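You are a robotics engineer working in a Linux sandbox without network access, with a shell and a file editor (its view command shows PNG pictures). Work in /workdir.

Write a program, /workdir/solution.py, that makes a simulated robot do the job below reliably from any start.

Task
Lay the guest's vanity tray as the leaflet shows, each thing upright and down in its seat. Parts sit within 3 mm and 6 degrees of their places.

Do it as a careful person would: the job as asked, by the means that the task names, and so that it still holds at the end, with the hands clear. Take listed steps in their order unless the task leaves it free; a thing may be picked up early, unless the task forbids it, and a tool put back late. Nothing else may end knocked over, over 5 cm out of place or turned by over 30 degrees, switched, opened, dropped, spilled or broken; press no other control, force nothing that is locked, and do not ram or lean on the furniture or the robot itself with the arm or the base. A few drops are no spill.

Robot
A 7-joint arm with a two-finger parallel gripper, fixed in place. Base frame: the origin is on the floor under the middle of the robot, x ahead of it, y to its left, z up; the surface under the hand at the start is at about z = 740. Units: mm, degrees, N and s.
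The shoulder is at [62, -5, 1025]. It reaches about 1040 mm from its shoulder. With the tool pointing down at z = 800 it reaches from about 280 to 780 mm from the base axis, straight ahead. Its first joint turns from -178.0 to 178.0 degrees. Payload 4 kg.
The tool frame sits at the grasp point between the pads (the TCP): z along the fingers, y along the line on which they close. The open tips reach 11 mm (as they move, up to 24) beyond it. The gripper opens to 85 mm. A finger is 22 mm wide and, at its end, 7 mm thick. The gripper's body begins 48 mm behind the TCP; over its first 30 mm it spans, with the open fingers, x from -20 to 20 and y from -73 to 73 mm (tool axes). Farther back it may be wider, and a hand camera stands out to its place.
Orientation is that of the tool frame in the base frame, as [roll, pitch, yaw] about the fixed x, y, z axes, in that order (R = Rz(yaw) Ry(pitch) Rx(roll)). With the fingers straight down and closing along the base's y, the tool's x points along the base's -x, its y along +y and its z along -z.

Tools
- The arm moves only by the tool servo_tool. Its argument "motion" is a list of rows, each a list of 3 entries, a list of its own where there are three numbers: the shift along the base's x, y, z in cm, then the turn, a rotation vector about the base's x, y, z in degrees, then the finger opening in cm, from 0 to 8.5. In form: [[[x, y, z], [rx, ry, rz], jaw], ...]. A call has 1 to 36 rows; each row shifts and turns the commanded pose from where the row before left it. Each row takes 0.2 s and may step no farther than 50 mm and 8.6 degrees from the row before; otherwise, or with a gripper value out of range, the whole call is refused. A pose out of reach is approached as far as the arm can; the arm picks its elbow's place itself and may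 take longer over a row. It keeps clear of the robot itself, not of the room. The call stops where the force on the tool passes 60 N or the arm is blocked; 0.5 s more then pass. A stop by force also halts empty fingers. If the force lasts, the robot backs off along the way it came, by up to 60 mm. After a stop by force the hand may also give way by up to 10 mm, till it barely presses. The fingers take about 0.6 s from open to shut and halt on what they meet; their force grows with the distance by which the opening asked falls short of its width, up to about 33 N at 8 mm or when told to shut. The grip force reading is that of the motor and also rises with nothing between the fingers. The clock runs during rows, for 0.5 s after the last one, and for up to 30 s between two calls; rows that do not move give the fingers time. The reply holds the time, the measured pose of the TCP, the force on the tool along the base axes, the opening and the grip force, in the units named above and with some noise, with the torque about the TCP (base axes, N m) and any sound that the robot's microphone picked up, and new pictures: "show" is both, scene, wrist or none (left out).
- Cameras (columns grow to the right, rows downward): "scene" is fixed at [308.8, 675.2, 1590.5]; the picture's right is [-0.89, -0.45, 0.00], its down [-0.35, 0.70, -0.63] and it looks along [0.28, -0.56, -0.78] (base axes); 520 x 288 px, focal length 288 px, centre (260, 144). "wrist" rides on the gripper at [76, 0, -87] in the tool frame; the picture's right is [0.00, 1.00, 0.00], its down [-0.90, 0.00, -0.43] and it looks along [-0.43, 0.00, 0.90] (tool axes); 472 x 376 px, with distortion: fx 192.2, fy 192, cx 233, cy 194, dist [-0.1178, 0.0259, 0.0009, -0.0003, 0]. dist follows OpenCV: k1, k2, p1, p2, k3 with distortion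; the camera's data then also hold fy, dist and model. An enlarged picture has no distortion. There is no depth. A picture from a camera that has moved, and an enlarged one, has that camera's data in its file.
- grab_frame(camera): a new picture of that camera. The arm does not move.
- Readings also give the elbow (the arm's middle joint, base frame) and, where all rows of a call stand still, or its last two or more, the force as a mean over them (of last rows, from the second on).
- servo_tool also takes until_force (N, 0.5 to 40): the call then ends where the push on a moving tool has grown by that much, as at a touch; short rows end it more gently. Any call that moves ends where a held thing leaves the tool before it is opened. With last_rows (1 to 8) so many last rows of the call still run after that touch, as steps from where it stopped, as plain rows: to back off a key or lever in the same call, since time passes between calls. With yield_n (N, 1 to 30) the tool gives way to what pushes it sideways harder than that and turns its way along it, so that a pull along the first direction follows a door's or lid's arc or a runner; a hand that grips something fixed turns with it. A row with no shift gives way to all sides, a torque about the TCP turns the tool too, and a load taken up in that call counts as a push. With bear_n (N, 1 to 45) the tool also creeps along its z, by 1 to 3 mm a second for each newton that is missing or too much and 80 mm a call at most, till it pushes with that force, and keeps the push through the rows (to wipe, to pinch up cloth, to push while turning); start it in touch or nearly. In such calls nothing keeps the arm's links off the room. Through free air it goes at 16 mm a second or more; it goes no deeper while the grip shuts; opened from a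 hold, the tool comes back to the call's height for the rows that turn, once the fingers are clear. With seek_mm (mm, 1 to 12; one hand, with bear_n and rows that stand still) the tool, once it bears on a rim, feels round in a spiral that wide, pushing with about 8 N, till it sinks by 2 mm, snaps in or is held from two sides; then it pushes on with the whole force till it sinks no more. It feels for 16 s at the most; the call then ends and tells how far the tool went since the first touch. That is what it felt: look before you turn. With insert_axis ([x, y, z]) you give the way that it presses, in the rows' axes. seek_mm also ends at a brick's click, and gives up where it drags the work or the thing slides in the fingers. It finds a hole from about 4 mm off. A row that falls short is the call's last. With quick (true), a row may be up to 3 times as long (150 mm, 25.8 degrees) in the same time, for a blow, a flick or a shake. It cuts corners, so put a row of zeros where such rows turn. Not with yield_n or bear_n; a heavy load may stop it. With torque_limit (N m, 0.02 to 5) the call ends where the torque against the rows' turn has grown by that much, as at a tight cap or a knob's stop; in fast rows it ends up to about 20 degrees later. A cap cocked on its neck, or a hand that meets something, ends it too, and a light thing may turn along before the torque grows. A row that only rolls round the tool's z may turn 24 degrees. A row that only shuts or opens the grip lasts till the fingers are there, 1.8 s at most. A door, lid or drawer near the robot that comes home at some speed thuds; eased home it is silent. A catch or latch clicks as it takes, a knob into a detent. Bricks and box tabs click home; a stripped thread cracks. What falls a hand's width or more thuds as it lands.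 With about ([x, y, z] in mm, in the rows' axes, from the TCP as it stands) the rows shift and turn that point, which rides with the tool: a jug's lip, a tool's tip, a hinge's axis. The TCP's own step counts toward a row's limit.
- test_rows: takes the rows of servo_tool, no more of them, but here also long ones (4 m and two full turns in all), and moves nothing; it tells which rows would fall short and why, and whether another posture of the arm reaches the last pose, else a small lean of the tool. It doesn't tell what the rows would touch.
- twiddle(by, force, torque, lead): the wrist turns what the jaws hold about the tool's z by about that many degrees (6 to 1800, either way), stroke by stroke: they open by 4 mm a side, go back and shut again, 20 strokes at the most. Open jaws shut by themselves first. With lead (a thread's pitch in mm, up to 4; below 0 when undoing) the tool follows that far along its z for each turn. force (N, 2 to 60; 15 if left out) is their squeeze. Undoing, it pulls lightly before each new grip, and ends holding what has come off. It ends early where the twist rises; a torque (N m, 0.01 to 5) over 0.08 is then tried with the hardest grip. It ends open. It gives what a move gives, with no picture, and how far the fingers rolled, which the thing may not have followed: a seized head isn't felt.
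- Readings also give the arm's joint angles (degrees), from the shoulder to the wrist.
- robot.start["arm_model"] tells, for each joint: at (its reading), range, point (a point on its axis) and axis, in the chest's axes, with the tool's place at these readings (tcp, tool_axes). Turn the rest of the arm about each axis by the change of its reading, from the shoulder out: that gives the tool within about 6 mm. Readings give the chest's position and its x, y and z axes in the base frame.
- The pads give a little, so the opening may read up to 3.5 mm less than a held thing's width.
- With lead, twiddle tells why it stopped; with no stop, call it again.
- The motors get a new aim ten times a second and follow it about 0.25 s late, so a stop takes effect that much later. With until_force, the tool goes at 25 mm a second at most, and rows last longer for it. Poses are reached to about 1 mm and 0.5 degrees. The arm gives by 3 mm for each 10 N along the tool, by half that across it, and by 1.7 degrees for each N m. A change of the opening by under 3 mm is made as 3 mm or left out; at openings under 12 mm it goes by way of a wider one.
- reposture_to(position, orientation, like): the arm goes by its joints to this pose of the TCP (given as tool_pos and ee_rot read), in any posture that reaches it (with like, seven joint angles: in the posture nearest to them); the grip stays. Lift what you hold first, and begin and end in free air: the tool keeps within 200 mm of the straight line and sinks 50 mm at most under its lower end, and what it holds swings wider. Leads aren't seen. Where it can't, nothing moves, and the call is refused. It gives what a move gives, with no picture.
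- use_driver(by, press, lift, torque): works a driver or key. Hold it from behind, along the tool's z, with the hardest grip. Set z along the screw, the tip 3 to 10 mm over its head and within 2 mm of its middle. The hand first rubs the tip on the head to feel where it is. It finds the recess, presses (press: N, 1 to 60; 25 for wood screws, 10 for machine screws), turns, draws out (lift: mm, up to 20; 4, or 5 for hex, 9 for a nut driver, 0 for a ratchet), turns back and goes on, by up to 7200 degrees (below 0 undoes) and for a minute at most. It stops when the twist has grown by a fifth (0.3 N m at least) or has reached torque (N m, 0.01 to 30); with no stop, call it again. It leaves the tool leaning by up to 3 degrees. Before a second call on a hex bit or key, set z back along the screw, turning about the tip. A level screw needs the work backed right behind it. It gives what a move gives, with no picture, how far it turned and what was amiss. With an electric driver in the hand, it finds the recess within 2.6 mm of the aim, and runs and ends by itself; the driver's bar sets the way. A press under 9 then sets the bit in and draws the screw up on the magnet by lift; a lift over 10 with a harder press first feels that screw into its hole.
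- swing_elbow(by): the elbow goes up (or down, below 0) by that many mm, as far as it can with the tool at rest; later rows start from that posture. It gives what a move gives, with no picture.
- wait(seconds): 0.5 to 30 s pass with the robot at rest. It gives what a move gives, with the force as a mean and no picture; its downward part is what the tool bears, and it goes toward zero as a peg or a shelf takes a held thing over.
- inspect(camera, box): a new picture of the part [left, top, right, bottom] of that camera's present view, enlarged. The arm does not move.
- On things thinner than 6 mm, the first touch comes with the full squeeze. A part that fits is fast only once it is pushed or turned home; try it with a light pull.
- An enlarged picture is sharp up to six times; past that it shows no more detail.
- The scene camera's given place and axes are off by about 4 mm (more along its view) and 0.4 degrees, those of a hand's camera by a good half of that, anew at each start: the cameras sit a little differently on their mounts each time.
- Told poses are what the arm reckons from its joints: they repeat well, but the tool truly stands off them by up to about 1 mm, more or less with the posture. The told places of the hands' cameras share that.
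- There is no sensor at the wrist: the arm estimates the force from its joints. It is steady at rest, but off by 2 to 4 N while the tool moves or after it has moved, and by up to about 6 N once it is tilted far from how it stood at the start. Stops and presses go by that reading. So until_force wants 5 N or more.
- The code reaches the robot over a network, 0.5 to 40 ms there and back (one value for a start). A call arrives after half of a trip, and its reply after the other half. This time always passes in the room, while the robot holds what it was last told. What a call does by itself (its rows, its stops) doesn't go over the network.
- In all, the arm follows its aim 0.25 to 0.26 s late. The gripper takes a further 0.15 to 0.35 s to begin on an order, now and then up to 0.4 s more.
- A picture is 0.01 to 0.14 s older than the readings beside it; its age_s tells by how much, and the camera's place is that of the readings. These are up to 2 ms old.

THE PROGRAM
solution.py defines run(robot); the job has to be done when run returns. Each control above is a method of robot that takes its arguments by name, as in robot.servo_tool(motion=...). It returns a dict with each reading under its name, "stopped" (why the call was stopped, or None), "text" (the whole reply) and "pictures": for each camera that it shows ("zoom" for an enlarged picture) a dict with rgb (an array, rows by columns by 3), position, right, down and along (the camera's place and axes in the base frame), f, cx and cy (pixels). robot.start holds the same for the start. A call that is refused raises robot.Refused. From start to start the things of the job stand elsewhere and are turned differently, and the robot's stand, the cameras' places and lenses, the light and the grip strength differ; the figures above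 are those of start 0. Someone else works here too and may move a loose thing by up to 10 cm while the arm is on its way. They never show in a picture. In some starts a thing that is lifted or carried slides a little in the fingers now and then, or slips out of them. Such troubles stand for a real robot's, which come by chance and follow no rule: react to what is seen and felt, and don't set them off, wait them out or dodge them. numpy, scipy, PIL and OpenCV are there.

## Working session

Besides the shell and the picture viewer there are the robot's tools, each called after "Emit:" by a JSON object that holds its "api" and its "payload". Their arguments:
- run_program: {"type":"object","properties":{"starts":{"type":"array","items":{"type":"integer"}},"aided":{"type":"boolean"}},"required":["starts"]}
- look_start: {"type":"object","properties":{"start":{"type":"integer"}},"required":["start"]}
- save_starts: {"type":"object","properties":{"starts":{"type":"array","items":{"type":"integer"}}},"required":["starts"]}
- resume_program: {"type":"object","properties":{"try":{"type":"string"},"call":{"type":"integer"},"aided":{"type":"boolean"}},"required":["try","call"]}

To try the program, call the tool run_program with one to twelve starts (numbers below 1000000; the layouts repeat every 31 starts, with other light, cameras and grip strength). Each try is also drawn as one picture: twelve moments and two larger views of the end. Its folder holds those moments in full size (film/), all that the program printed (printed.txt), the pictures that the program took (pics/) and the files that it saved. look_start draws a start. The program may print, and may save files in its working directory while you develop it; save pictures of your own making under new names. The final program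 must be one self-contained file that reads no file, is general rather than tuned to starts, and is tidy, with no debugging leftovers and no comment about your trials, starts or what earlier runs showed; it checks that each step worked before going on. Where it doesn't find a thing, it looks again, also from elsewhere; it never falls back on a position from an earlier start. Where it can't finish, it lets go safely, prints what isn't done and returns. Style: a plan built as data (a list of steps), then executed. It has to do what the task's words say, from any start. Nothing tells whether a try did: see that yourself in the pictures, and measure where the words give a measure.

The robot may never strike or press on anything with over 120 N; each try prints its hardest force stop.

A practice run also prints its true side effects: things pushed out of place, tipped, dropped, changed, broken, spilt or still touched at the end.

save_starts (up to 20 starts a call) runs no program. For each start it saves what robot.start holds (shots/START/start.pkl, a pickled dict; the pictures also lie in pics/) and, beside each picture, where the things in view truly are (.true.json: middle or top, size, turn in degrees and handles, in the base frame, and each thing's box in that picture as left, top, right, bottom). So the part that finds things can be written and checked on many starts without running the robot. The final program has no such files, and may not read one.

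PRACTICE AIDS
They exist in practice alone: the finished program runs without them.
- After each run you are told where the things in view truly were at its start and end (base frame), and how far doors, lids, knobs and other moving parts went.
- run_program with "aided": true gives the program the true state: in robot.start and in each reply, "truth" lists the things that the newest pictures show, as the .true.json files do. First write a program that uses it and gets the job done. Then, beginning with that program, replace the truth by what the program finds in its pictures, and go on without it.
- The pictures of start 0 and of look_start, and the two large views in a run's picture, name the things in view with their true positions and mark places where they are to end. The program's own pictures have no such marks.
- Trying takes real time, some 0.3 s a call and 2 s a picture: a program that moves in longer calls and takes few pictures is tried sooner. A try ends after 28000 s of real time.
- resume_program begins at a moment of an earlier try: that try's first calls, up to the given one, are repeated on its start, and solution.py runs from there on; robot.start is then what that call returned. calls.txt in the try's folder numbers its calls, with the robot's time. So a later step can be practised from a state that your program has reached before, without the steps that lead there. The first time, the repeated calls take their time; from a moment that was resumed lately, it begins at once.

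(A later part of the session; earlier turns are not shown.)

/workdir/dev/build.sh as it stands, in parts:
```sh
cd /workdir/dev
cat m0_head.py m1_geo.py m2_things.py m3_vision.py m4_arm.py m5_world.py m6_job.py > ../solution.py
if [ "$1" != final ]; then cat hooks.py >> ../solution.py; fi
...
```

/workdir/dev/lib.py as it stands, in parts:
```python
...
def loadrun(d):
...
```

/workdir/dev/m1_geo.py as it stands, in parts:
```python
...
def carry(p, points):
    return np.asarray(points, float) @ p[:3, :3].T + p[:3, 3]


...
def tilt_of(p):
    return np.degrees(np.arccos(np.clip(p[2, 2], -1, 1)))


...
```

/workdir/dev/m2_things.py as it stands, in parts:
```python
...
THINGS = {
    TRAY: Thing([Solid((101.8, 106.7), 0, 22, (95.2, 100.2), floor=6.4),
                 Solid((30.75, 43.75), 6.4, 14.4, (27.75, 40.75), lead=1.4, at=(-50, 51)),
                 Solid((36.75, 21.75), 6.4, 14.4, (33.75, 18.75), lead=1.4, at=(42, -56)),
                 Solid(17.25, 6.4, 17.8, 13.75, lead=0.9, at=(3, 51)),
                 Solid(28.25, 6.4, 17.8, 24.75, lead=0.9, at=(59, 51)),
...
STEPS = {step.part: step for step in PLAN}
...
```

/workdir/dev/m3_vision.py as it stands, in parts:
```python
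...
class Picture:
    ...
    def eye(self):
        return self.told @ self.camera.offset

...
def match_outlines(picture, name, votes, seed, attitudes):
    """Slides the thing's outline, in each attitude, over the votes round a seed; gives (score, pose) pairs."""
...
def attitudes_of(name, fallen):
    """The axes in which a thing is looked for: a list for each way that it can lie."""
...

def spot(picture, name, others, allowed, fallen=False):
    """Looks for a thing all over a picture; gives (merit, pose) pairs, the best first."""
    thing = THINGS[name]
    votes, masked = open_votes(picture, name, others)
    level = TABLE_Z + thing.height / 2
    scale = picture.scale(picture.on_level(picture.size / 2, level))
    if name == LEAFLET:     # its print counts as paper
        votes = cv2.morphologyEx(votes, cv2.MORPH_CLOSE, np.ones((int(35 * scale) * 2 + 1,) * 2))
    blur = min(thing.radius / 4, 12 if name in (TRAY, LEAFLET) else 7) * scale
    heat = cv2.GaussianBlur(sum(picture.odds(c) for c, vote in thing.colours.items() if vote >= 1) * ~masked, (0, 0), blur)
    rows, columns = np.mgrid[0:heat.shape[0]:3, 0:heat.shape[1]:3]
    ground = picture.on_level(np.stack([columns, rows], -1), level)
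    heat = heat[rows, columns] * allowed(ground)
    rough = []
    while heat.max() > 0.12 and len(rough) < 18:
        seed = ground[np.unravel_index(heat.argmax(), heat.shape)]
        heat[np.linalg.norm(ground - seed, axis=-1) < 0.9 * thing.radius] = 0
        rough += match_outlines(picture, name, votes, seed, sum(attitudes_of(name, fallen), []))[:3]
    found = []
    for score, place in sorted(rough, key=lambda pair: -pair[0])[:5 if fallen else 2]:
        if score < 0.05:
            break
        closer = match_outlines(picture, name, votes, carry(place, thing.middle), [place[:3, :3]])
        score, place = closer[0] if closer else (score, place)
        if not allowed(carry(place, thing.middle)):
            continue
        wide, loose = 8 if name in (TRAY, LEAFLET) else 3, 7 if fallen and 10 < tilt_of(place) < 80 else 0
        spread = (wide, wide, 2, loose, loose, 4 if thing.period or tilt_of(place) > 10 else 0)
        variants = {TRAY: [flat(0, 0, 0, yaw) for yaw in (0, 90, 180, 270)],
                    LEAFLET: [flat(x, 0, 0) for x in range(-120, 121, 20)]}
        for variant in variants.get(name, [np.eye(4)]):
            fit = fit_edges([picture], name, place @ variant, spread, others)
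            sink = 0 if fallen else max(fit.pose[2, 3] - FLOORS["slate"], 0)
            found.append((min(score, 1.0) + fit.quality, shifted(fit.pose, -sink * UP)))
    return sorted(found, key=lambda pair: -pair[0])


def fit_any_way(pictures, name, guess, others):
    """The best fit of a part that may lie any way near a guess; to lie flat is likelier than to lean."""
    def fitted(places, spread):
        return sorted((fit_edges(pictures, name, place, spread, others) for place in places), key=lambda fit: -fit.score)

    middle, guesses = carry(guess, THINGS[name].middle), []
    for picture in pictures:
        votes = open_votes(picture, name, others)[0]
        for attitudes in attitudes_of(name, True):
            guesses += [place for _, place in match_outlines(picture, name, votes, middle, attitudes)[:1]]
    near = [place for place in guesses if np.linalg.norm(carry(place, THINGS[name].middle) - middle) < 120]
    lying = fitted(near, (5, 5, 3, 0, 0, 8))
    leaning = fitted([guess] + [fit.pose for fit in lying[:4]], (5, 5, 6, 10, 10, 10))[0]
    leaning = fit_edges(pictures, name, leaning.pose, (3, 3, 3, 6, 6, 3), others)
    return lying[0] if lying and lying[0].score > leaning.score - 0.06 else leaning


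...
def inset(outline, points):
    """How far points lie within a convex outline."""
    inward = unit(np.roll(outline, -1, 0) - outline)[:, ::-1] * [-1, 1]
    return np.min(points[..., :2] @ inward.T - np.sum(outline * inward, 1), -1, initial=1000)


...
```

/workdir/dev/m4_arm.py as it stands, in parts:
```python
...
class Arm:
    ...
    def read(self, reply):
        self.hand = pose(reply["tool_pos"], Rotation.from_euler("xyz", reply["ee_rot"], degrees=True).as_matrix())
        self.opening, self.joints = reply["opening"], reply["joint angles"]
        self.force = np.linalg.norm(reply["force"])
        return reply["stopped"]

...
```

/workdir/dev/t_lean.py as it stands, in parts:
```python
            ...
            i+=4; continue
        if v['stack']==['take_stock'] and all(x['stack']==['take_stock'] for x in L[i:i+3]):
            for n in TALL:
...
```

```bash
cd /workdir/dev; python3 - <<'E'
s=open('m3_vision.py').read()
a=s.index("    rough = []\n    while heat.max()"); b=s.index("        if score < 0.05:")
s=s[:a]+'''    ways, rough = attitudes_of(name, fallen), []
    for attitudes in ways:
        matches, left = [], heat.copy()
        while left.max() > 0.12 and len(matches) < 18:
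            seed = ground[np.unravel_index(left.argmax(), left.shape)]
            left[np.linalg.norm(ground - seed, axis=-1) < 0.9 * thing.radius] = 0
            matches += match_outlines(picture, name, votes, seed, attitudes)[:3]
        rough += sorted(matches, key=lambda pair: -pair[0])[:3 if fallen else 2]
    found = []
    for score, place in rough:
'''+s[b:]
s=s.replace('''    ways, rough = attitudes_of(name, fallen), []
    for attitudes in ways:
''','''    rough = []
    for attitudes in attitudes_of(name, fallen):
''')
s=s.replace('''        if score < 0.05:
            break
''','''        if score < 0.05:
            continue
''')
s=s.replace('''            found.append((min(score, 1.0) + fit.quality, shifted''','''            found.append((min(score, 1.0) + fit.quality - 0.15 * bool(loose and thing.height > 60), shifted''')
open('m3_vision.py','w').write(s)
E
sed -n '/^def spot/,/^def fit_any/p' m3_vision.py | sed -n 13,42p; cat > t_lean2.py <<'E'
from lib import *
import sys
new_spot=spot; NEW={n:THINGS[n].ways for n in THINGS}
src=open('old/c9/m3_vision.py').read(); exec(src[src.index('def spot('):src.index('def fit_any_way')].replace('def spot(','def old_spot('))
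def truth(vs,n):
    for v in vs:
        for t in v['truth'] or []:
            if t['name']==n: return t
for run in sys.argv[1:]:
    try: L=loadrun(run)
    except Exception as e: continue
    i=0; seen=set()
    while i<len(L)-3 and 'stack' in L[0]:
        v=L[i]
        if v['stack']==['take_stock'] and all(x['stack']==['take_stock'] for x in L[i:i+3]):
            for n in STEPS:
                t=truth(L[i:i+3],n)
                if n not in v['places'] and t and t['centre'][2]>700 and (n,tuple(t['centre'])) not in seen:
                    seen.add((n,tuple(t['centre']))); out=[]
                    for f in (old_spot,new_spot):
                        THINGS[n].ways=NEW[n] if f is new_spot or THINGS[n].height<60 else ((90,0,0),); t0=time.process_time()
                        fs=[p for x in L[i:i+3] for p in f(x['P'],n,v['places'],lambda p: inset(v['table'],p)>8,True)]
                        m,p=max(fs,key=lambda a:a[0],default=(0,np.eye(4)))
                        out.append('%.0f %d %.2f %.1f'%(np.linalg.norm(carry(p,THINGS[n].middle)-t['centre']),tilt_of(p),m,time.process_time()-t0))
                    print(run,n.split()[1],t['tilt'],*out,flush=True)
            i+=3; continue
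        i+=1
E
R=$(cd ../runs; grep -l -E "^trace " */dbg.txt | cut -d/ -f1 | awk -F_ '$1>=18'); echo $R | wc -w; echo $R | tr ' ' '\n' | OMP_NUM_THREADS=1 timeout 570 xargs -P2 -n3 python3 t_lean2.py > /tmp/lean2.txt 2>&1; python3 - <<'E'
same=0; T=[0,0]
for l in open('/tmp/lean2.txt'):
    p=l.split()
    if len(p)!=11: print(l.rstrip()[:100]); continue
    e0,t0,q0,c0,e1,t1,q1,c1=map(float,p[3:]); T[0]+=c0; T[1]+=c1
    if e0<16 and e1<16 and q0>1.2 and q1>1.2: same+=1
    else: print(l.rstrip())
print('both good',same,T)
E
```

```text
    heat = heat[rows, columns] * allowed(ground)
    rough = []
    for attitudes in attitudes_of(name, fallen):
        matches, left = [], heat.copy()
        while left.max() > 0.12 and len(matches) < 18:
            seed = ground[np.unravel_index(left.argmax(), left.shape)]
            left[np.linalg.norm(ground - seed, axis=-1) < 0.9 * thing.radius] = 0
            matches += match_outlines(picture, name, votes, seed, attitudes)[:3]
        rough += sorted(matches, key=lambda pair: -pair[0])[:3 if fallen else 2]
    found = []
    for score, place in rough:
        if score < 0.05:
            continue
        closer = match_outlines(picture, name, votes, carry(place, thing.middle), [place[:3, :3]])
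        score, place = closer[0] if closer else (score, place)
        if not allowed(carry(place, thing.middle)):
            continue
        wide, loose = 8 if name in (TRAY, LEAFLET) else 3, 7 if fallen and 10 < tilt_of(place) < 80 else 0
        spread = (wide, wide, 2, loose, loose, 4 if thing.period or tilt_of(place) > 10 else 0)
        variants = {TRAY: [flat(0, 0, 0, yaw) for yaw in (0, 90, 180, 270)],
                    LEAFLET: [flat(x, 0, 0) for x in range(-120, 121, 20)]}
        for variant in variants.get(name, [np.eye(4)]):
            fit = fit_edges([picture], name, place @ variant, spread, others)
            sink = 0 if fallen else max(fit.pose[2, 3] - FLOORS["slate"], 0)
            found.append((min(score, 1.0) + fit.quality - 0.15 * bool(loose and thing.height > 60), shifted(fit.pose, -sink * UP)))
    return sorted(found, key=lambda pair: -pair[0])


def fit_any_way(pictures, name, guess, others):
68
018_start11 strip 90 16 89 1.70 1.2 16 89 1.70 1.1
019_start11 strip 90 17 89 1.75 1.3 17 89 1.75 1.2
018_start14 strip 73 18 89 1.65 1.3 18 89 1.65 1.2
019_start13 rest 10 17 0 1.58 1.5 17 0 1.58 1.8
019_start16 strip 93 17 89 1.73 1.2 17 89 1.73 1.1
021_start45 strip 0 9 0 0.58 0.5 35 89 0.79 0.3
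021_start45 rest 0 998 0 0.00 0.0 998 0 0.00 0.0
021_start45 soap 0 1002 0 0.00 0.1 1002 0 0.00 0.1
021_start45 miniature 0 989 0 0.00 0.0 989 0 0.00 0.0
021_start45 jar 0 981 0 0.00 0.0 981 0 0.00 0.0
025_start95 stone 0 25 89 1.60 1.2 25 89 1.59 1.3
026_start11 strip 91 16 89 1.74 1.3 16 89 1.74 1.1
027_start11 jar 0 1048 0 0.00 0.3 1048 0 0.00 0.0
027_start11 jar 91 843 0 0.00 0.3 843 0 0.00 0.1
043_start11 stopper 0 1078 0 0.00 0.8 1078 0 0.00 0.6
043_start11 jar 0 29 89 0.81 0.5 6 83 0.88 0.4
043_start11 jar 0 25 89 0.80 0.5 7 81 0.80 0.4
044_start11 soap 20 1043 0 0.00 0.4 1043 0 0.00 0.2
044_start11 stopper 4 86 135 0.47 1.0 85 135 0.45 0.7
044_start5 soap 0 1001 0 0.00 0.4 1001 0 0.00 0.1
044_start5 stopper 21 78 135 0.55 1.0 68 42 0.93 0.9
044_start131 soap 0 1013 0 0.00 0.3 1013 0 0.00 0.1
044_start52 soap 0 1057 0 0.00 0.3 1057 0 0.00 0.1
044_start131 stopper 15 1041 0 0.00 0.6 1041 0 0.00 0.4
044_start52 stopper 5 79 135 0.48 0.9 79 135 0.48 0.7
044_start139 soap 0 13 89 1.03 0.5 13 89 1.03 0.4
044_start139 stopper 3 1117 0 0.00 0.7 1117 0 0.00 0.5
045_start138 soap 0 1002 0 0.00 0.2 1002 0 0.00 0.0
045_start138 miniature 0 3 0 0.97 0.4 18 54 1.46 0.7
045_start138 stopper 6 1033 0 0.00 0.7 1033 0 0.00 0.4
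045_start14 soap 0 1000 0 0.00 0.3 1000 0 0.00 0.1
045_start14 miniature 0 77 89 1.15 0.6 19 52 1.35 1.1
045_start14 stopper 8 1033 0 0.00 0.7 1033 0 0.00 0.5
045_start3 strip 5 9 0 1.19 1.0 9 0 1.19 0.6
045_start3 soap 0 1032 0 0.00 0.5 1032 0 0.00 0.2
045_start3 miniature 0 3 0 0.78 0.4 11 12 1.12 0.5
045_start3 jar 0 10 0 1.04 0.8 16 23 1.15 1.5
045_start3 stopper 16 79 135 0.62 1.0 68 42 0.83 0.8
045_start22 soap 0 1010 0 0.00 0.3 1010 0 0.00 0.1
045_start22 miniature 0 3 0 0.66 0.4 12 15 1.03 0.3
045_start22 jar 0 4 0 1.19 0.9 11 17 1.41 1.9
045_start22 stopper 3 92 135 0.46 0.9 92 135 0.46 0.6
048_start14 strip 90 21 89 1.73 1.2 21 89 1.73 1.1
048_start25 strip 75 19 89 1.63 0.9 19 89 1.63 0.8
045_start27 soap 0 995 0 0.00 0.4 995 0 0.00 0.1
045_start27 miniature 0 4 0 0.90 0.5 3 4 1.31 1.0
048_start29 strip 90 19 89 1.61 1.2 19 89 1.61 1.1
048_start3 strip 5 17 0 1.18 1.3 17 0 1.18 0.9
045_start27 stopper 5 1033 0 0.00 0.7 1033 0 0.00 0.5
049_start14 strip 90 21 89 1.70 1.2 21 89 1.70 1.0
049_start15 strip 89 17 89 1.72 1.2 17 89 1.72 1.1
049_start29 strip 90 19 89 1.64 1.1 19 89 1.64 1.0
049_start16 strip 89 18 89 1.59 1.2 18 89 1.59 1.1
049_start29 strip 90 19 89 1.70 1.2 19 89 1.70 1.1
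050_start27 soap 0 997 0 0.00 0.3 997 0 0.00 0.0
055_start185 miniature 22 44 89 0.99 0.6 30 51 1.33 1.4
049_start6 strip 90 18 89 1.43 1.2 18 89 1.43 1.2
both good 89 [143.79999999999998, 171.00000000000006]
```

```bash
cd /workdir; md5sum solution.py dev/old/c9/final.py; diff dev/old/c9/final.py solution.py; wc -l solution.py; ls dev | head -100
```

```text
e20f654226a5e796201b5d56ec56f012  solution.py
dac0acc6a71a3e7ddaf88a3ecc629d5e  dev/old/c9/final.py
208c208
<     ways: tuple = ()    # rotation vectors of the ways in which it can lie on its side
---
>     ways: tuple = ()    # rotation vectors of the ways in which it can lie on its side or lean
265c265
<                               {"pink": 2, "pale": 0.4, "paper": 0.6}, 0, ((90, 0, 0),)),
---
>                               {"pink": 2, "pale": 0.4, "paper": 0.6}, 0, ((90, 0, 0), (68, 0, 0), (45, 0, 0), (22, 0, 0))),
267c267
<                         {"teal": 1, "yellow": -0.2, "black": 0}, 0, ((90, 0, 0),)),
---
>                         {"teal": 1, "yellow": -0.2, "black": 0}, 0, ((90, 0, 0), (68, 0, 0), (22, 0, 0))),
272c272
<                          {"pale": 1, "paper": 1, "black": 0}, 0, ((90, 0, 0),)),
---
>                          {"pale": 1, "paper": 1, "black": 0}, 0, ((90, 0, 0), (68, 0, 0), (22, 0, 0))),
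656,657c656,657
<         wide = 8 if name in (TRAY, LEAFLET) else 3
<         spread = (wide, wide, 2, 0, 0, 4 if thing.period or tilt_of(place) > 10 else 0)
---
>         wide, loose = 8 if name in (TRAY, LEAFLET) else 3, 7 if fallen and 10 < tilt_of(place) < 80 else 0
>         spread = (wide, wide, 2, loose, loose, 4 if thing.period or tilt_of(place) > 10 else 0)
1793 solution.py
base0.py
build.sh
cal2.py
cal3.py
cal4.py
cal_parts.py
cal_tray.py
calib.py
chk.py
col.pkl
colstat.py
drops.py
ed.py
geo.py
h185.py
h52a.py
h9.py
h9b.py
hooks.py
lib.py
m0_head.py
m1_geo.py
m2_things.py
m3_vision.py
m4_arm.py
m5_world.py
m6_job.py
mk52.py
mkres.py
old
rect.py
show.py
t1.py
t_52.py
t_aim.py
t_cm.py
t_col.py
t_col2.py
t_crop.py
t_cup.py
t_drift.py
t_edge.py
t_end.py
t_fin.py
t_free.py
t_g.py
t_grasp.py
t_held.py
t_help.py
t_hover.py
t_leaf.py
t_leaf2.py
t_leaf3.py
t_leaf4.py
t_lean.py
t_lean2.py
t_merit.py
t_plan.py
t_press.py
t_pum.py
t_pum2.py
t_pum3.py
t_raise.py
t_raise2.py
t_rest.py
t_rev.py
t_room.py
t_seat.py
t_seat2.py
t_seat3.py
t_sight.py
t_soap.py
t_sp.py
t_stop.py
t_stop2.py
t_survey.py
t_tab.py
t_tone.py
t_tr2.py
t_trace.py
t_tray.py
t_way.py
t_wide.py
t_z.py
```

```bash
cd /workdir/dev; cat build.sh; cat m0_head.py; cat m2_things.py
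```

```text
cd /workdir/dev
cat m0_head.py m1_geo.py m2_things.py m3_vision.py m4_arm.py m5_world.py m6_job.py > ../solution.py
if [ "$1" != final ]; then cat hooks.py >> ../solution.py; fi
if [ "$1" = drops ]; then cat drops.py >> ../solution.py; echo "_DROP.update($2)" >> ../solution.py; fi
python3 -m py_compile ../solution.py && wc -l ../solution.py
"""Lays the guest's vanity tray in the order of its leaflet.

Things are found by colour and outline, then measured by fitting their edges. Each part is measured
again in the fingers, in one picture with its seat, lowered under a force guard, and checked after it
is let go. Units are mm, degrees and N; a pose is a 4 x 4 matrix in the base frame.
"""
from dataclasses import dataclass
from functools import cached_property
from itertools import product

import cv2
import numpy as np
from scipy.optimize import least_squares
from scipy.spatial.transform import Rotation

UP = np.array([0.0, 0.0, 1.0])
TABLE_Z = 740.0
FLOORS = {"table": TABLE_Z, "slate": TABLE_Z + 4, "wood": TABLE_Z + 6}    # what a part may stand on, by its colour
RIM_Z = TABLE_Z + 14    # the top of a parts tray's rim


class Mishap(Exception):
    """A step did not go as planned."""


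# ---------------------------------------------------------------- the things and the plan

@dataclass
class Thing:
    """A shape with its origin in the middle of its foot."""
    solids: list
    colours: dict       # how much each colour speaks for it
    period: float       # the turn about its own z after which it is the same; 0 if it is round
    ways: tuple = ()    # rotation vectors of the ways in which it can lie on its side or lean

    @cached_property
    def hull(self):
        return np.vstack([solid.hull for solid in self.solids])

    @cached_property
    def core(self):
        """Points spread through its body."""
        return np.vstack([share * solid.hull + (1 - share) * solid.hull.mean(0)
                          for solid in self.solids for share in (0.5, 0.85)])

    @cached_property
    def height(self):
        return self.hull[:, 2].max()

    @cached_property
    def middle(self):
        return self.height / 2 * UP

    @cached_property
    def radius(self):
        return np.linalg.norm(self.hull - self.middle, axis=1).max()

    @cached_property
    def flip(self):
        """The turn that swaps its ends."""
        return pose(self.height * UP, turn(180, 0, 0))

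    def tipping(self, heading):
        """The tilt toward a heading beyond which it falls over."""
        spread = (self.hull - self.hull.mean(0)) @ turn(0, 0, heading)
        heights = [-(spread @ turn(0, tilt, 0)[2]).min() for tilt in range(0, 180, 2)]
        return 2 * np.argmax(np.diff(heights) < -0.05)

    def resting(self, x, y, z, axes):
        """Its pose with these axes, its middle over (x, y) and its lowest point at z."""
        middle = axes @ self.middle
        return pose((x - middle[0], y - middle[1], z - (self.hull @ axes[2]).min()), axes)


TRAY, LEAFLET = "vanity tray", "leaflet"
THINGS = {
    TRAY: Thing([Solid((101.8, 106.7), 0, 22, (95.2, 100.2), floor=6.4),
                 Solid((30.75, 43.75), 6.4, 14.4, (27.75, 40.75), lead=1.4, at=(-50, 51)),
                 Solid((36.75, 21.75), 6.4, 14.4, (33.75, 18.75), lead=1.4, at=(42, -56)),
                 Solid(17.25, 6.4, 17.8, 13.75, lead=0.9, at=(3, 51)),
                 Solid(28.25, 6.4, 17.8, 24.75, lead=0.9, at=(59, 51)),
                 Solid(32.25, 6.4, 17.8, 28.75, lead=0.9, at=(-50, -56)),
                 *[Solid((4, 2.7), 6.4, 22, at=(x, y)) for x in (-91, 91) for y in (-0.75, -13.25)]],
                {"wood": 1, "yellow": 0, "brown": 0.3, "teal": 0, "pink": 0, "pale": 0, "black": 0}, 360),
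    LEAFLET: Thing([Solid((210, 1.5), 0, 300)], {"paper": 1, "pale": -0.3}, 360),
    "divider strip": Thing([Solid((93.7, 2.7), 0, 35.8)], {"brown": 1}, 180, ((90, 0, 0),)),
    "soap rest": Thing([Solid((27.1, 40.1), 0, 23.5, (23.7, 37.3), floor=3)],
                       {"teal": 1, "pale": 0, "paper": 0.3, "slate": -0.5}, 180, ((90, 0, 0), (0, 90, 0))),
    "guest soap": Thing([Solid((21, 34), 0, 32, rounding=7.5)], {"yellow": 1}, 180, ((0, 90, 0), (90, 0, 0))),
    "lotion miniature": Thing([Solid(13.1, 0, 63.6, rounding=0.8), Solid(9.5, 65, 81.6, rounding=0.8)],
                              {"pink": 2, "pale": 0.4, "paper": 0.6}, 0, ((90, 0, 0), (68, 0, 0), (45, 0, 0), (22, 0, 0))),
    "cotton jar": Thing([Solid(23.9, 0, 71.7, 20.5, floor=6, lead=1)],
                        {"teal": 1, "yellow": -0.2, "black": 0}, 0, ((90, 0, 0), (68, 0, 0), (22, 0, 0))),
    "jar stopper": Thing([Solid(19.8, 0, 8), Solid(24.4, 8, 14.4, rounding=1.2), Solid(8.1, 14.4, 29.5, rounding=2)],
                         {"brown": 1}, 0, ((135, 0, 0), (60, 0, 0))),
    "pumice stone": Thing([Solid((33.2, 18), 0, 27.6, rounding=5)], {"pale": 1, "paper": 1}, 180, ((90, 0, 0), (0, 90, 0))),
    "rinsing cup": Thing([Solid(28, 0, 84.6, 24.5, floor=6, lead=1)],
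                         {"pale": 1, "paper": 1, "black": 0}, 0, ((90, 0, 0), (68, 0, 0), (22, 0, 0))),
}


@dataclass
class Step:
    """One picture of the leaflet."""
    part: str
    base: str           # what it is put into
    seat: tuple         # where its foot comes to stand, in the base's frame
    depth: float        # how far the seat's rim stands above that
    across: float       # the direction in the part's frame along which the fingers close
    width: float        # the part's width there
    tips: float         # how far above its foot the finger tips end
    play: float = 0.8   # how far it can shift in its seat
    tight: bool = False     # whether it has to be pressed home


PLAN = [
    Step("divider strip", TRAY, (0, -7, 6), depth=16, across=90, width=6, tips=10),
    Step("soap rest", TRAY, (-50, 51, 6), depth=8.5, across=0, width=54, tips=12.5),
    Step("guest soap", "soap rest", (0, 0, 4), depth=19.5, across=0, width=42, tips=15, play=2.7),
    Step("lotion miniature", TRAY, (3, 51, 6), depth=12, across=0, width=26, tips=38),
    Step("cotton jar", TRAY, (59, 51, 6), depth=12, across=0, width=48, tips=42),
    Step("jar stopper", "cotton jar", (0, 0, 64), depth=8, across=0, width=16, tips=16, tight=True),
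    Step("pumice stone", TRAY, (42, -56, 6), depth=8.5, across=90, width=36, tips=11),
    Step("rinsing cup", TRAY, (-50, -56, 6), depth=12, across=0, width=56, tips=54),
]
STEPS = {step.part: step for step in PLAN}


# ---------------------------------------------------------------- the hand's shape

FINGER_LENGTH = 46.0    # farther back from the tips, the links are in the way


def tip_reach(opening):
    """How far the finger tips reach beyond the TCP."""
    return np.sqrt(57.15 ** 2 - (opening / 2 - 5.5) ** 2) - 32.9


def hand_solids(opening):
    """What the hand hides from its camera, in the tool frame."""
    tip, half = tip_reach(opening), opening / 2
    solids = [Solid((30, 75), -100, -62)]
    for side in (-1, 1):
        solids += [Solid((11, 4), tip - 45, tip, at=(0, side * (half + 4))),
                   Solid((12, 5), tip - 45, tip - 17, at=(0, side * (half + 12))),
                   Solid((19, 14), -70, tip - 39, at=(0, side * (half + 15))),
                   Solid((19, 35), -70, tip - 52, at=(0, side * (min(half, 13) + 35)))]
    return solids


def hand_points(opening):
    """Points on the hand's skin in the tool frame, and the room that each should be given."""
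    tip, half = tip_reach(opening), opening / 2
    found = []
    for back, thickness, wide, room in ((0, 7.5, 11, 1), (9, 7.5, 11, 1), (18, 12, 11, 2), (28, 15, 12, 3),
                                        (38, 24, 19, 4), (50, 30, 20, 5)):
        found += [(x, side * (half + out), tip - back, room)
                  for x in (-wide, 0, wide) for side in (-1, 1) for out in (0, thickness / 2, thickness)]
    found += [(x, y, -48, 6) for x in (-20, 0, 20) for y in np.linspace(-73, 73, 11)]
    found += [(x, y, z, 8) for x in (-80, -60, -40, 40, 60, 78, 95) for y in (-18, 0, 18) for z in (-72, -110)]
    found += [(x, y, -150, 10) for x in (60, 85) for y in (-45, 0, 45)]
    found += [(47 * np.cos(a), 47 * np.sin(a), z, 10)
              for a in np.arange(12) * np.pi / 6 for z in (-75, -120, -170, -230, -310)]
    found = np.array(found)
    return found[:, :3], found[:, 3]


def lowest_tip(hand, opening):
    return carry(hand, hand_points(opening)[0])[:, 2].min()
```

```bash
cd /workdir/dev; cat m3_vision.py
```

```text
# ---------------------------------------------------------------- seeing

# Log brightness, log red/green and log green/blue relative to the table top: mean and Cholesky factor.
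COLOURS = {
    "table": ((0, 0, 0), (0.15, 0, 0.013, -0.003, 0.001, 0.017)),
    "slate": ((-0.63, -0.1, -0.18), (0.2, 0, 0.016, -0.001, 0.005, 0.02)),
    "wood": ((-0.3, 0.1, 0.19), (0.27, -0.021, 0.023, -0.039, 0.038, 0.037)),
    "brown": ((-0.92, 0.19, 0.08), (0.389, -0.021, 0.067, -0.048, 0.076, 0.033)),
    "teal": ((-1.1, -0.82, -0.17), (0.376, 0.201, 0.196, 0.001, 0.003, 0.03)),
    "yellow": ((0.05, -0.01, 0.09), (0.232, -0.002, 0.016, -0.007, 0.007, 0.023)),
    "pink": ((-0.49, 0.26, -0.2), (0.249, -0.006, 0.053, 0.001, -0.011, 0.032)),
    "pale": ((-0.25, -0.06, -0.1), (0.33, 0.001, 0.016, -0.006, 0.008, 0.021)),
    "paper": ((0.24, -0.055, -0.118), (0.11, 0, 0.016, 0, 0.005, 0.018)),
    "black": ((-1.6, -0.05, -0.07), (0.25, 0, 0.03, 0, 0, 0.05)),
}


def colour_densities(tones):
    densities = []
    for mean, factor in COLOURS.values():
        lower = np.zeros((3, 3))
        lower[np.tril_indices(3)] = factor
        square = np.sum(((tones - np.float32(mean)) @ np.linalg.inv(lower).T.astype(np.float32)) ** 2, -1)
        densities.append((1 + square / 5) ** -4 / np.float32(np.linalg.det(lower)))
    return np.stack(densities, -1)


def hidden_from(eye, points, things):
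    """Which points are behind things, given as {name: pose}."""
    hidden = np.zeros(len(points), bool)
    for name, place in things.items():
        back = inverse(place)
        for solid in THINGS[name].solids:
            hidden |= solid.hides(carry(back, eye), carry(back, points), 1.2)
    return hidden


class Camera:
    """What has been learnt about a camera: how it is off its told place, and its tint."""

    def __init__(self, name, first):
        self.name, self.lens = name, first
        self.offset = np.eye(4)
        self.tint = None


class Picture:
    """An undistorted picture, with the hand's pose and opening when it was taken."""

    def __init__(self, camera, data, hand, opening):
        self.camera, self.rgb, self.hand, self.opening = camera, data["rgb"], hand, opening
        axes = np.stack([data["right"], data["down"], data["along"]], 1)
        self.told = pose(data["position"], Rotation.from_matrix(axes).as_matrix())
        self.f, self.centre = data["f"], np.array([data["cx"], data["cy"]]) - 0.5
        self.size = np.array(self.rgb.shape[1::-1], float)

    @property
    def eye(self):
        return self.told @ self.camera.offset

    def project(self, points):
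        p = carry(inverse(self.eye), points)
        return self.centre + self.f * p[..., :2] / np.maximum(p[..., 2:], 1.0)

    def on_level(self, pixels, z):
        """Where the rays of these pixels come down to height z."""
        flat_rays = (np.asarray(pixels, float) - self.centre) / self.f
        rays = np.concatenate([flat_rays, np.ones_like(flat_rays[..., :1])], -1) @ self.eye[:3, :3].T
        return self.eye[:3, 3] + rays * (z - self.eye[2, 3]) / np.minimum(rays[..., 2:], -1e-3)

    def inside(self, pixels, border=0):
        return np.all((pixels >= border) & (pixels <= self.size - 1 - border), -1)

    def scale(self, point):
        """Pixels to the millimetre at this point."""
        return self.f / max(carry(inverse(self.eye), point)[2], 1.0)

    def hidden(self, points, others):
        """Which points are behind the hand or behind other things."""
        eye, back = self.eye[:3, 3], inverse(self.hand)
        fingers = [solid.hides(carry(back, eye), carry(back, points), 1.2) for solid in hand_solids(self.opening)]
        return hidden_from(eye, points, others) | np.any(fingers, 0)

    def outlines(self, solids, place):
        return [cv2.convexHull(self.project(carry(place, solid.hull)).astype(np.float32))[:, 0] for solid in solids]

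    def cover(self, solids, place):
        mask = np.zeros(self.rgb.shape[:2], np.uint8)
        for outline in self.outlines(solids, place):
            cv2.fillConvexPoly(mask, np.round(np.clip(outline, -5000, 5000)).astype(np.int32), 1)
        return mask > 0

    @cached_property
    def slopes(self):
        """The picture's slopes along its columns and rows, in units of its grain."""
        smooth = cv2.GaussianBlur(self.rgb.astype(np.float32), (0, 0), 0.8)
        slopes = [cv2.Sobel(smooth, cv2.CV_32F, *d, scale=1 / 8) for d in ((1, 0), (0, 1))]
        grain = max(float(np.median(np.linalg.norm(slopes[0], axis=2))), 0.8)
        return [slope / grain for slope in slopes]

    @cached_property
    def colours(self):
        """For each pixel, the odds of each colour."""
        logs = np.log(cv2.GaussianBlur(self.rgb.astype(np.float32), (0, 0), 0.8) + 8)
        tones = np.stack([logs.mean(2), logs[..., 0] - logs[..., 1], logs[..., 1] - logs[..., 2]], -1)
        if self.camera.tint is None:
            self.camera.tint = self.table_tint(tones)
        some = tones[::8, ::8].reshape(-1, 3)
        zeros = [np.float32([level, *self.camera.tint]) for level in np.arange(4.5, 6.3, 0.08)]
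        zero = max(zeros, key=lambda z: np.log(colour_densities(some - z).sum(-1) + 30).sum())
        densities = colour_densities(tones - zero)
        return densities / (densities.sum(-1, keepdims=True) + 0.3)

    def table_tint(self, tones):
        """The hue of the commonest bright tone within the arm's reach ahead."""
        rows, columns = np.mgrid[0:tones.shape[0]:5, 0:tones.shape[1]:5]
        ground = self.on_level(np.stack([columns, rows], -1), TABLE_Z)
        tones = tones[rows, columns][(ground[..., 0] > 420) & (np.hypot(ground[..., 0], ground[..., 1]) < 950)]
        tones = tones[tones[:, 0] > np.percentile(tones[:, 0], 45)]
        near = np.exp(-np.sum(((tones[::10, None] - tones) / [0.25, 0.025, 0.04]) ** 2, 2))
        weight = near[near.sum(1).argmax()]
        return (weight @ tones / weight.sum())[1:]

    def odds(self, colour):
        return self.colours[..., list(COLOURS).index(colour)]

    def votes(self, name):
        """For each pixel, how much its colour speaks for (above 0) or against this thing."""
        return self.colours @ np.float32([THINGS[name].colours.get(colour, -1) for colour in COLOURS])

    def ridges(self, pixels, normals, reach, count):
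        """The strongest edges across each pixel's normal: their offsets and strengths from 0 to 1."""
        steps = np.arange(-reach - 1, reach + 1.1, 0.5 if reach < 12 else 1.0)
        along = normals[:, ::-1] * [1, -1]
        gx = gy = 0
        for side in (-2, 0, 2):
            grid = ((pixels + side * along)[:, None] + steps[:, None] * normals[:, None]).astype(np.float32)
            gx = gx + cv2.remap(self.slopes[0], grid, None, cv2.INTER_LINEAR) / 3
            gy = gy + cv2.remap(self.slopes[1], grid, None, cv2.INTER_LINEAR) / 3
        nx, ny = normals[:, 0, None, None], normals[:, 1, None, None]
        across, askew = np.linalg.norm(gx * nx + gy * ny, axis=2), np.linalg.norm(gx * ny - gy * nx, axis=2)
        before, here, after = across[:, :-2], across[:, 1:-1], across[:, 2:]
        strength = np.maximum(here - 1.5 * askew[:, 1:-1] - 1, 0) * (here >= before) * (here > after)
        offset = steps[1:-1] + (steps[1] - steps[0]) / 2 * (before - after) / np.minimum(before - 2 * here + after, -1e-6)
        best = np.argsort(-strength, axis=1)[:, :count]
        strength = np.take_along_axis(strength, best, 1)
        return np.take_along_axis(offset, best, 1) * (strength > 0), strength / (strength + 3)

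    def edges(self, name, place, others):
        """The thing's visible edge points: in space, in the picture, and their normals there."""
        thing = THINGS[name]
        eye = carry(inverse(place), self.eye[:3, 3])
        step = np.clip(thing.radius / 25, 1.5, 4)
        points, tangents, probes = map(np.vstack, zip(*(solid.edges(eye, step) for solid in thing.solids)))
        probes = probes + 0.35 * unit(eye - probes)
        seen = ~np.any([solid.hides(eye, probes, -0.45 * solid.rounding) for solid in thing.solids], 0)
        points, tangents = carry(place, points[seen]), tangents[seen] @ place[:3, :3].T
        pixels = self.project(points)
        run = self.project(points + tangents) - pixels
        seen = self.inside(pixels, 5) & ~self.hidden(points + 2 * unit(self.eye[:3, 3] - points), others)
        seen &= np.linalg.norm(run, axis=1) > 0.25 * self.scale(place[:3, 3])
        return points[seen], pixels[seen], unit(run[seen])[:, ::-1] * [1, -1]


@dataclass
class Fit:
    pose: np.ndarray
    quality: float = 0.0    # the share of the thing's visible edges that the pictures bear out
    score: float = 0.0      # how closely they do
    count: int = 0          # the number of edge points


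def fit_edges(pictures, name, guess, spread, others, frame=None):
    """Moves a thing from `guess` till its edges meet those of the pictures.

    `spread` tells how far the guess may be off: along x, y, z and about them, in `frame` if one is given.
    """
    spread = np.array(spread, float)
    if frame is None:
        frame = pose(carry(guess, THINGS[name].middle))
    others = {other: place for other, place in others.items() if other != name}
    random = np.random.default_rng(0)

    def moved(u):
        return frame @ pose(u[:3] * spread[:3], turn(*(u[3:] * spread[3:]))) @ inverse(frame) @ guess

    u = np.zeros(6)
    for scatter, starts in ((1.0, 160), (0.3, 50), (0.0, 1), (0.0, 1)):
        slopes, offsets, strengths = [], [], []
        for picture in pictures:
            points, pixels, normals = picture.edges(name, moved(u), others)
            if len(points) < 8:
                continue
            if starts > 1 and len(points) > 260:
                some = np.linspace(0, len(points) - 1, 260).astype(int)
                points, pixels, normals = points[some], pixels[some], normals[some]
            local = carry(inverse(moved(u)), points)
            slope = np.stack([np.sum((picture.project(carry(moved(u + 0.01 * e), local)) - pixels) * normals, 1) * 100
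                              for e in np.eye(6)], 1)
            reach = min(2.5 * scatter * np.linalg.norm(slope, axis=1).max(), 90) + 4
            offset, strength = picture.ridges(pixels, normals, round(reach), 10 if starts > 1 else 3)
            slopes.append(slope)
            offsets.append(np.pad(offset, ((0, 0), (0, 10 - offset.shape[1]))))
            strengths.append(np.pad(strength, ((0, 0), (0, 10 - offset.shape[1]))))
        if not slopes:
            return Fit(guess)
        slope, offset, strength = (np.vstack(a).astype(np.float32) for a in (slopes, offsets, strengths))
        change = scatter * random.normal(size=(starts, 6)) * (np.arange(starts) > 0)[:, None]
        widest = max(0.3 * scatter * np.median(np.linalg.norm(slope, axis=1)), 1.3)
        for width in np.geomspace(widest, 1.0 if starts > 1 else 0.8, 8 if starts > 1 else 5):
            shift = (change @ slope.T).astype(np.float32)
            pull = strength * np.exp(-0.5 * ((offset - shift[..., None]) / np.float32(width)) ** 2)
            weight = pull.max(2)
            target = offset[np.arange(len(offset)), pull.argmax(2)]
            weighted = weight[..., None] * slope * (100 / len(slope) / width ** 2)
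            normal = weighted.transpose(0, 2, 1) @ slope + np.eye(6)
            change = np.linalg.solve(normal, (np.sum(weighted * target[..., None], 1) - u)[..., None])[..., 0]
        best = np.argmax(weight.mean(1) - 0.004 * np.sum((u + change) ** 2, 1))
        u = u + change[best]
    enough = min(len(slope) / 40, 1.0)
    return Fit(moved(u), enough * float(np.mean(weight[best] > 0.2)), enough * float(np.mean(weight[best])), len(slope))


def colour_match(pictures, name, place, others):
    """How well the colours at a pose suit the thing, from -1 to 1; 0.5 if too little of it shows to tell."""
    points, votes = carry(place, THINGS[name].core), []
    for picture in pictures:
        pixels = picture.project(points)
        seen = picture.inside(pixels) & ~picture.hidden(points, {other: p for other, p in others.items() if other != name})
        columns, rows = np.round(pixels[seen]).astype(int).T
        votes += list(picture.votes(name)[rows, columns])
    return np.mean(votes) if len(votes) > len(points) / 4 else 0.5


def match_outlines(picture, name, votes, seed, attitudes):
    """Slides the thing's outline, in each attitude, over the votes round a seed; gives (score, pose) pairs."""
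    thing = THINGS[name]
    scale = picture.scale(seed)
    shrink = min(1.0, (50 if thing.radius > 80 else 24) / (thing.radius * scale))
    half = int(2.3 * thing.radius * scale * shrink) + 3
    origin = picture.project(seed) - half / shrink
    patch = cv2.warpAffine(cv2.blur(votes, (int(1 / shrink),) * 2), np.c_[np.eye(2) / shrink, origin], (2 * half + 1,) * 2,
                           flags=cv2.INTER_LINEAR | cv2.WARP_INVERSE_MAP)
    found = []
    for axes in attitudes:
        place = thing.resting(seed[0], seed[1], TABLE_Z + (0 if name == TRAY else 4), axes)
        outlines = [(outline - origin) * shrink for outline in picture.outlines(thing.solids, place)]
        corner = np.floor(np.vstack(outlines).min(0)) - 4
        size = (np.ceil(np.vstack(outlines).max(0)) - corner + 5).astype(int)
        if size.max() >= len(patch):
            continue
        inner = np.zeros(size[::-1], np.uint8)
        for outline in outlines:
            cv2.fillConvexPoly(inner, np.round((outline - corner) * 16).astype(np.int32), 1, shift=4)
        band = cv2.dilate(inner, np.ones((7, 7))) - inner
        score = (cv2.matchTemplate(patch, inner.astype(np.float32), cv2.TM_CCORR) / inner.sum()
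                 - cv2.matchTemplate(np.maximum(patch, 0), band.astype(np.float32), cv2.TM_CCORR) / band.sum())
        _, top, _, where = cv2.minMaxLoc(score)
        middle = carry(place, thing.middle)
        there = picture.on_level(picture.project(middle) + (where - corner) / shrink, middle[2])
        found.append((top, shifted(place, there - middle)))
    return sorted(found, key=lambda pair: -pair[0])


def attitudes_of(name, fallen):
    """The axes in which a thing is looked for: a list for each way that it can lie."""
    thing = THINGS[name]
    if name == LEAFLET:
        return [[turn(0, 0, yaw) @ turn(-29.5, 0, 0) for yaw in range(-150, -29, 6)]]
    spans = {(0, 0, 0): 90 if name == TRAY else max(thing.period, 1)}
    if fallen:
        spans.update(dict.fromkeys(thing.ways, thing.period or 360))
    pitch = 5 if thing.radius > 80 else 12
    return [[turn(0, 0, yaw) @ turn(*way) for yaw in range(0, span, pitch)] for way, span in spans.items()]


def open_votes(picture, name, others):
    """The colour votes for a thing, and the mask of the hand and the other things, where there are none."""
    masked = picture.cover(hand_solids(picture.opening), picture.hand)
    for other in set(others) - {name, TRAY}:
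        masked |= picture.cover(THINGS[other].solids, others[other])
    return np.where(masked, np.float32(-0.1), picture.votes(name)), masked


def spot(picture, name, others, allowed, fallen=False):
    """Looks for a thing all over a picture; gives (merit, pose) pairs, the best first."""
    thing = THINGS[name]
    votes, masked = open_votes(picture, name, others)
    level = TABLE_Z + thing.height / 2
    scale = picture.scale(picture.on_level(picture.size / 2, level))
    if name == LEAFLET:     # its print counts as paper
        votes = cv2.morphologyEx(votes, cv2.MORPH_CLOSE, np.ones((int(35 * scale) * 2 + 1,) * 2))
    blur = min(thing.radius / 4, 12 if name in (TRAY, LEAFLET) else 7) * scale
    heat = cv2.GaussianBlur(sum(picture.odds(c) for c, vote in thing.colours.items() if vote >= 1) * ~masked, (0, 0), blur)
    rows, columns = np.mgrid[0:heat.shape[0]:3, 0:heat.shape[1]:3]
    ground = picture.on_level(np.stack([columns, rows], -1), level)
    heat = heat[rows, columns] * allowed(ground)
    rough = []
    for attitudes in attitudes_of(name, fallen):
        matches, left = [], heat.copy()
        while left.max() > 0.12 and len(matches) < 18:
            seed = ground[np.unravel_index(left.argmax(), left.shape)]
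            left[np.linalg.norm(ground - seed, axis=-1) < 0.9 * thing.radius] = 0
            matches += match_outlines(picture, name, votes, seed, attitudes)[:3]
        rough += sorted(matches, key=lambda pair: -pair[0])[:3 if fallen else 2]
    found = []
    for score, place in rough:
        if score < 0.05:
            continue
        closer = match_outlines(picture, name, votes, carry(place, thing.middle), [place[:3, :3]])
        score, place = closer[0] if closer else (score, place)
        if not allowed(carry(place, thing.middle)):
            continue
        wide, loose = 8 if name in (TRAY, LEAFLET) else 3, 7 if fallen and 10 < tilt_of(place) < 80 else 0
        spread = (wide, wide, 2, loose, loose, 4 if thing.period or tilt_of(place) > 10 else 0)
        variants = {TRAY: [flat(0, 0, 0, yaw) for yaw in (0, 90, 180, 270)],
                    LEAFLET: [flat(x, 0, 0) for x in range(-120, 121, 20)]}
        for variant in variants.get(name, [np.eye(4)]):
            fit = fit_edges([picture], name, place @ variant, spread, others)
            sink = 0 if fallen else max(fit.pose[2, 3] - FLOORS["slate"], 0)
            found.append((min(score, 1.0) + fit.quality - 0.15 * bool(loose and thing.height > 60), shifted(fit.pose, -sink * UP)))
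    return sorted(found, key=lambda pair: -pair[0])


def fit_any_way(pictures, name, guess, others):
    """The best fit of a part that may lie any way near a guess; to lie flat is likelier than to lean."""
    def fitted(places, spread):
        return sorted((fit_edges(pictures, name, place, spread, others) for place in places), key=lambda fit: -fit.score)

    middle, guesses = carry(guess, THINGS[name].middle), []
    for picture in pictures:
        votes = open_votes(picture, name, others)[0]
        for attitudes in attitudes_of(name, True):
            guesses += [place for _, place in match_outlines(picture, name, votes, middle, attitudes)[:1]]
    near = [place for place in guesses if np.linalg.norm(carry(place, THINGS[name].middle) - middle) < 120]
    lying = fitted(near, (5, 5, 3, 0, 0, 8))
    leaning = fitted([guess] + [fit.pose for fit in lying[:4]], (5, 5, 6, 10, 10, 10))[0]
    leaning = fit_edges(pictures, name, leaning.pose, (3, 3, 3, 6, 6, 3), others)
    return lying[0] if lying and lying[0].score > leaning.score - 0.06 else leaning


def mouth_first(pictures, name, place, others):
    """The pose of a hollow part, with its ends swapped if its mouth shows better at the other one."""
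    ends = [place, place @ THINGS[name].flip]
    fits = [fit_edges(pictures, name, end, (1, 1, 1, 0, 0, 1), others) for end in ends]
    return ends[np.argmax([fit.count * (fit.score - 0.25) for fit in fits])]


def tidied(name, place):
    """Of the poses that look the same, the most upright; a round thing is spun till its x is level."""
    thing = THINGS[name]
    if place[2, 2] < 0 and len(thing.solids) == 1 and thing.solids[0].hole is None:
        place = place @ thing.flip
    return place if thing.period else place @ flat(0, 0, 0, -np.degrees(np.arctan2(place[2, 0], place[2, 1])))


def bare_floor(pictures, colour):
    """A grid of points on the floor of this colour, and which of them some picture shows bare."""
    xs, ys = np.mgrid[250:850:5, -650:800:5]
    ground = np.stack([xs, ys, np.full(xs.shape, FLOORS[colour])], -1)
    bare = np.zeros(ground.shape[:2], bool)
    for picture in pictures:
        edges = cv2.dilate(np.linalg.norm(np.dstack(picture.slopes), axis=2), np.ones((5, 5))) > 7
        odds = picture.odds(colour) * ~edges * ~picture.cover(hand_solids(picture.opening), picture.hand)
        bare |= cv2.remap(odds, picture.project(ground).astype(np.float32), None, cv2.INTER_LINEAR) > 0.5
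    return ground, bare


def free_spots(pictures):
    """Points on the table or on a parts tray with bare floor round them, each with the points where that floor ends."""
    spots = []
    for colour in ("table", "slate"):
        ground, bare = bare_floor(pictures, colour)
        clearance = 5 * cv2.distanceTransform(np.pad(bare, 1).astype(np.uint8), cv2.DIST_L2, 5)[1:-1, 1:-1]
        border = ground[(clearance > 0) & (clearance < 6)]
        clearance[np.abs(np.linalg.norm(ground[..., :2], axis=-1) - 570) > 140] = 0
        while clearance.max() > (55 if len(spots) > 1 else 40):
            middle = ground[np.unravel_index(clearance.argmax(), clearance.shape)]
            spots.append((middle, border[np.linalg.norm(border - middle, axis=1) < 120]))
            clearance[np.linalg.norm(ground - middle, axis=-1) < 100] = 0
    return spots


def table_outline(picture, known):
    """The table top's outline in the base frame, grown by what this picture shows of it."""
    top = cv2.morphologyEx((picture.odds("table") > 0.6).astype(np.uint8), cv2.MORPH_OPEN, np.ones((13, 13)))
    rows, columns = np.nonzero(top)
    ground = picture.on_level(np.stack([columns, rows], 1), TABLE_Z)[:, :2]
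    ground = np.vstack([known, ground[(ground[:, 0] > 250) & (np.linalg.norm(ground, axis=1) < 1100)]])
    return cv2.convexHull(ground.astype(np.float32))[:, 0] if len(ground) else known


def inset(outline, points):
    """How far points lie within a convex outline."""
    inward = unit(np.roll(outline, -1, 0) - outline)[:, ::-1] * [-1, 1]
    return np.min(points[..., :2] @ inward.T - np.sum(outline * inward, 1), -1, initial=1000)


def calibrate(pictures, tray, others):
    """Finds how the hand's camera sits on its mount from views of the tray; gives the tray's pose."""
    camera = pictures[0].camera
    for spread in ((4, 4, 3, 0.5, 0.5, 1.5), (1, 1, 1, 0.3, 0.3, 0.5)):
        sights = []
        for picture in pictures:
            fit = fit_edges([picture], TRAY, tray, spread, others)
            if fit.quality < 0.45:
                raise Mishap("the tray does not show where it was")
            points = picture.edges(TRAY, fit.pose, others)[0][::10]
            sights.append((picture, carry(inverse(fit.pose), points), picture.project(points)))

        def misfit(u):
            camera.offset = pose(u[:3], turn(*u[3:6]))
            place = flat(u[6], u[7], TABLE_Z + u[8], u[9])
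            errors = [(picture.project(carry(place, points)) - pixels).ravel() / np.sqrt(len(points))
                      for picture, points, pixels in sights]
            return np.concatenate(errors + [0.3 * u[:3] / 3, 0.3 * u[3:6] / 0.3, [0.3 * u[8] / 0.5]])

        solution = least_squares(misfit, [0, 0, 0, 0, 0, 0, *tray[:2, 3], 0, yaw_of(tray)]).x
        if np.linalg.norm(misfit(solution)) > 6:
            camera.offset = np.eye(4)
            raise Mishap("the views of the tray disagree")
        tray = flat(solution[6], solution[7], TABLE_Z, solution[9])
    return tray
```

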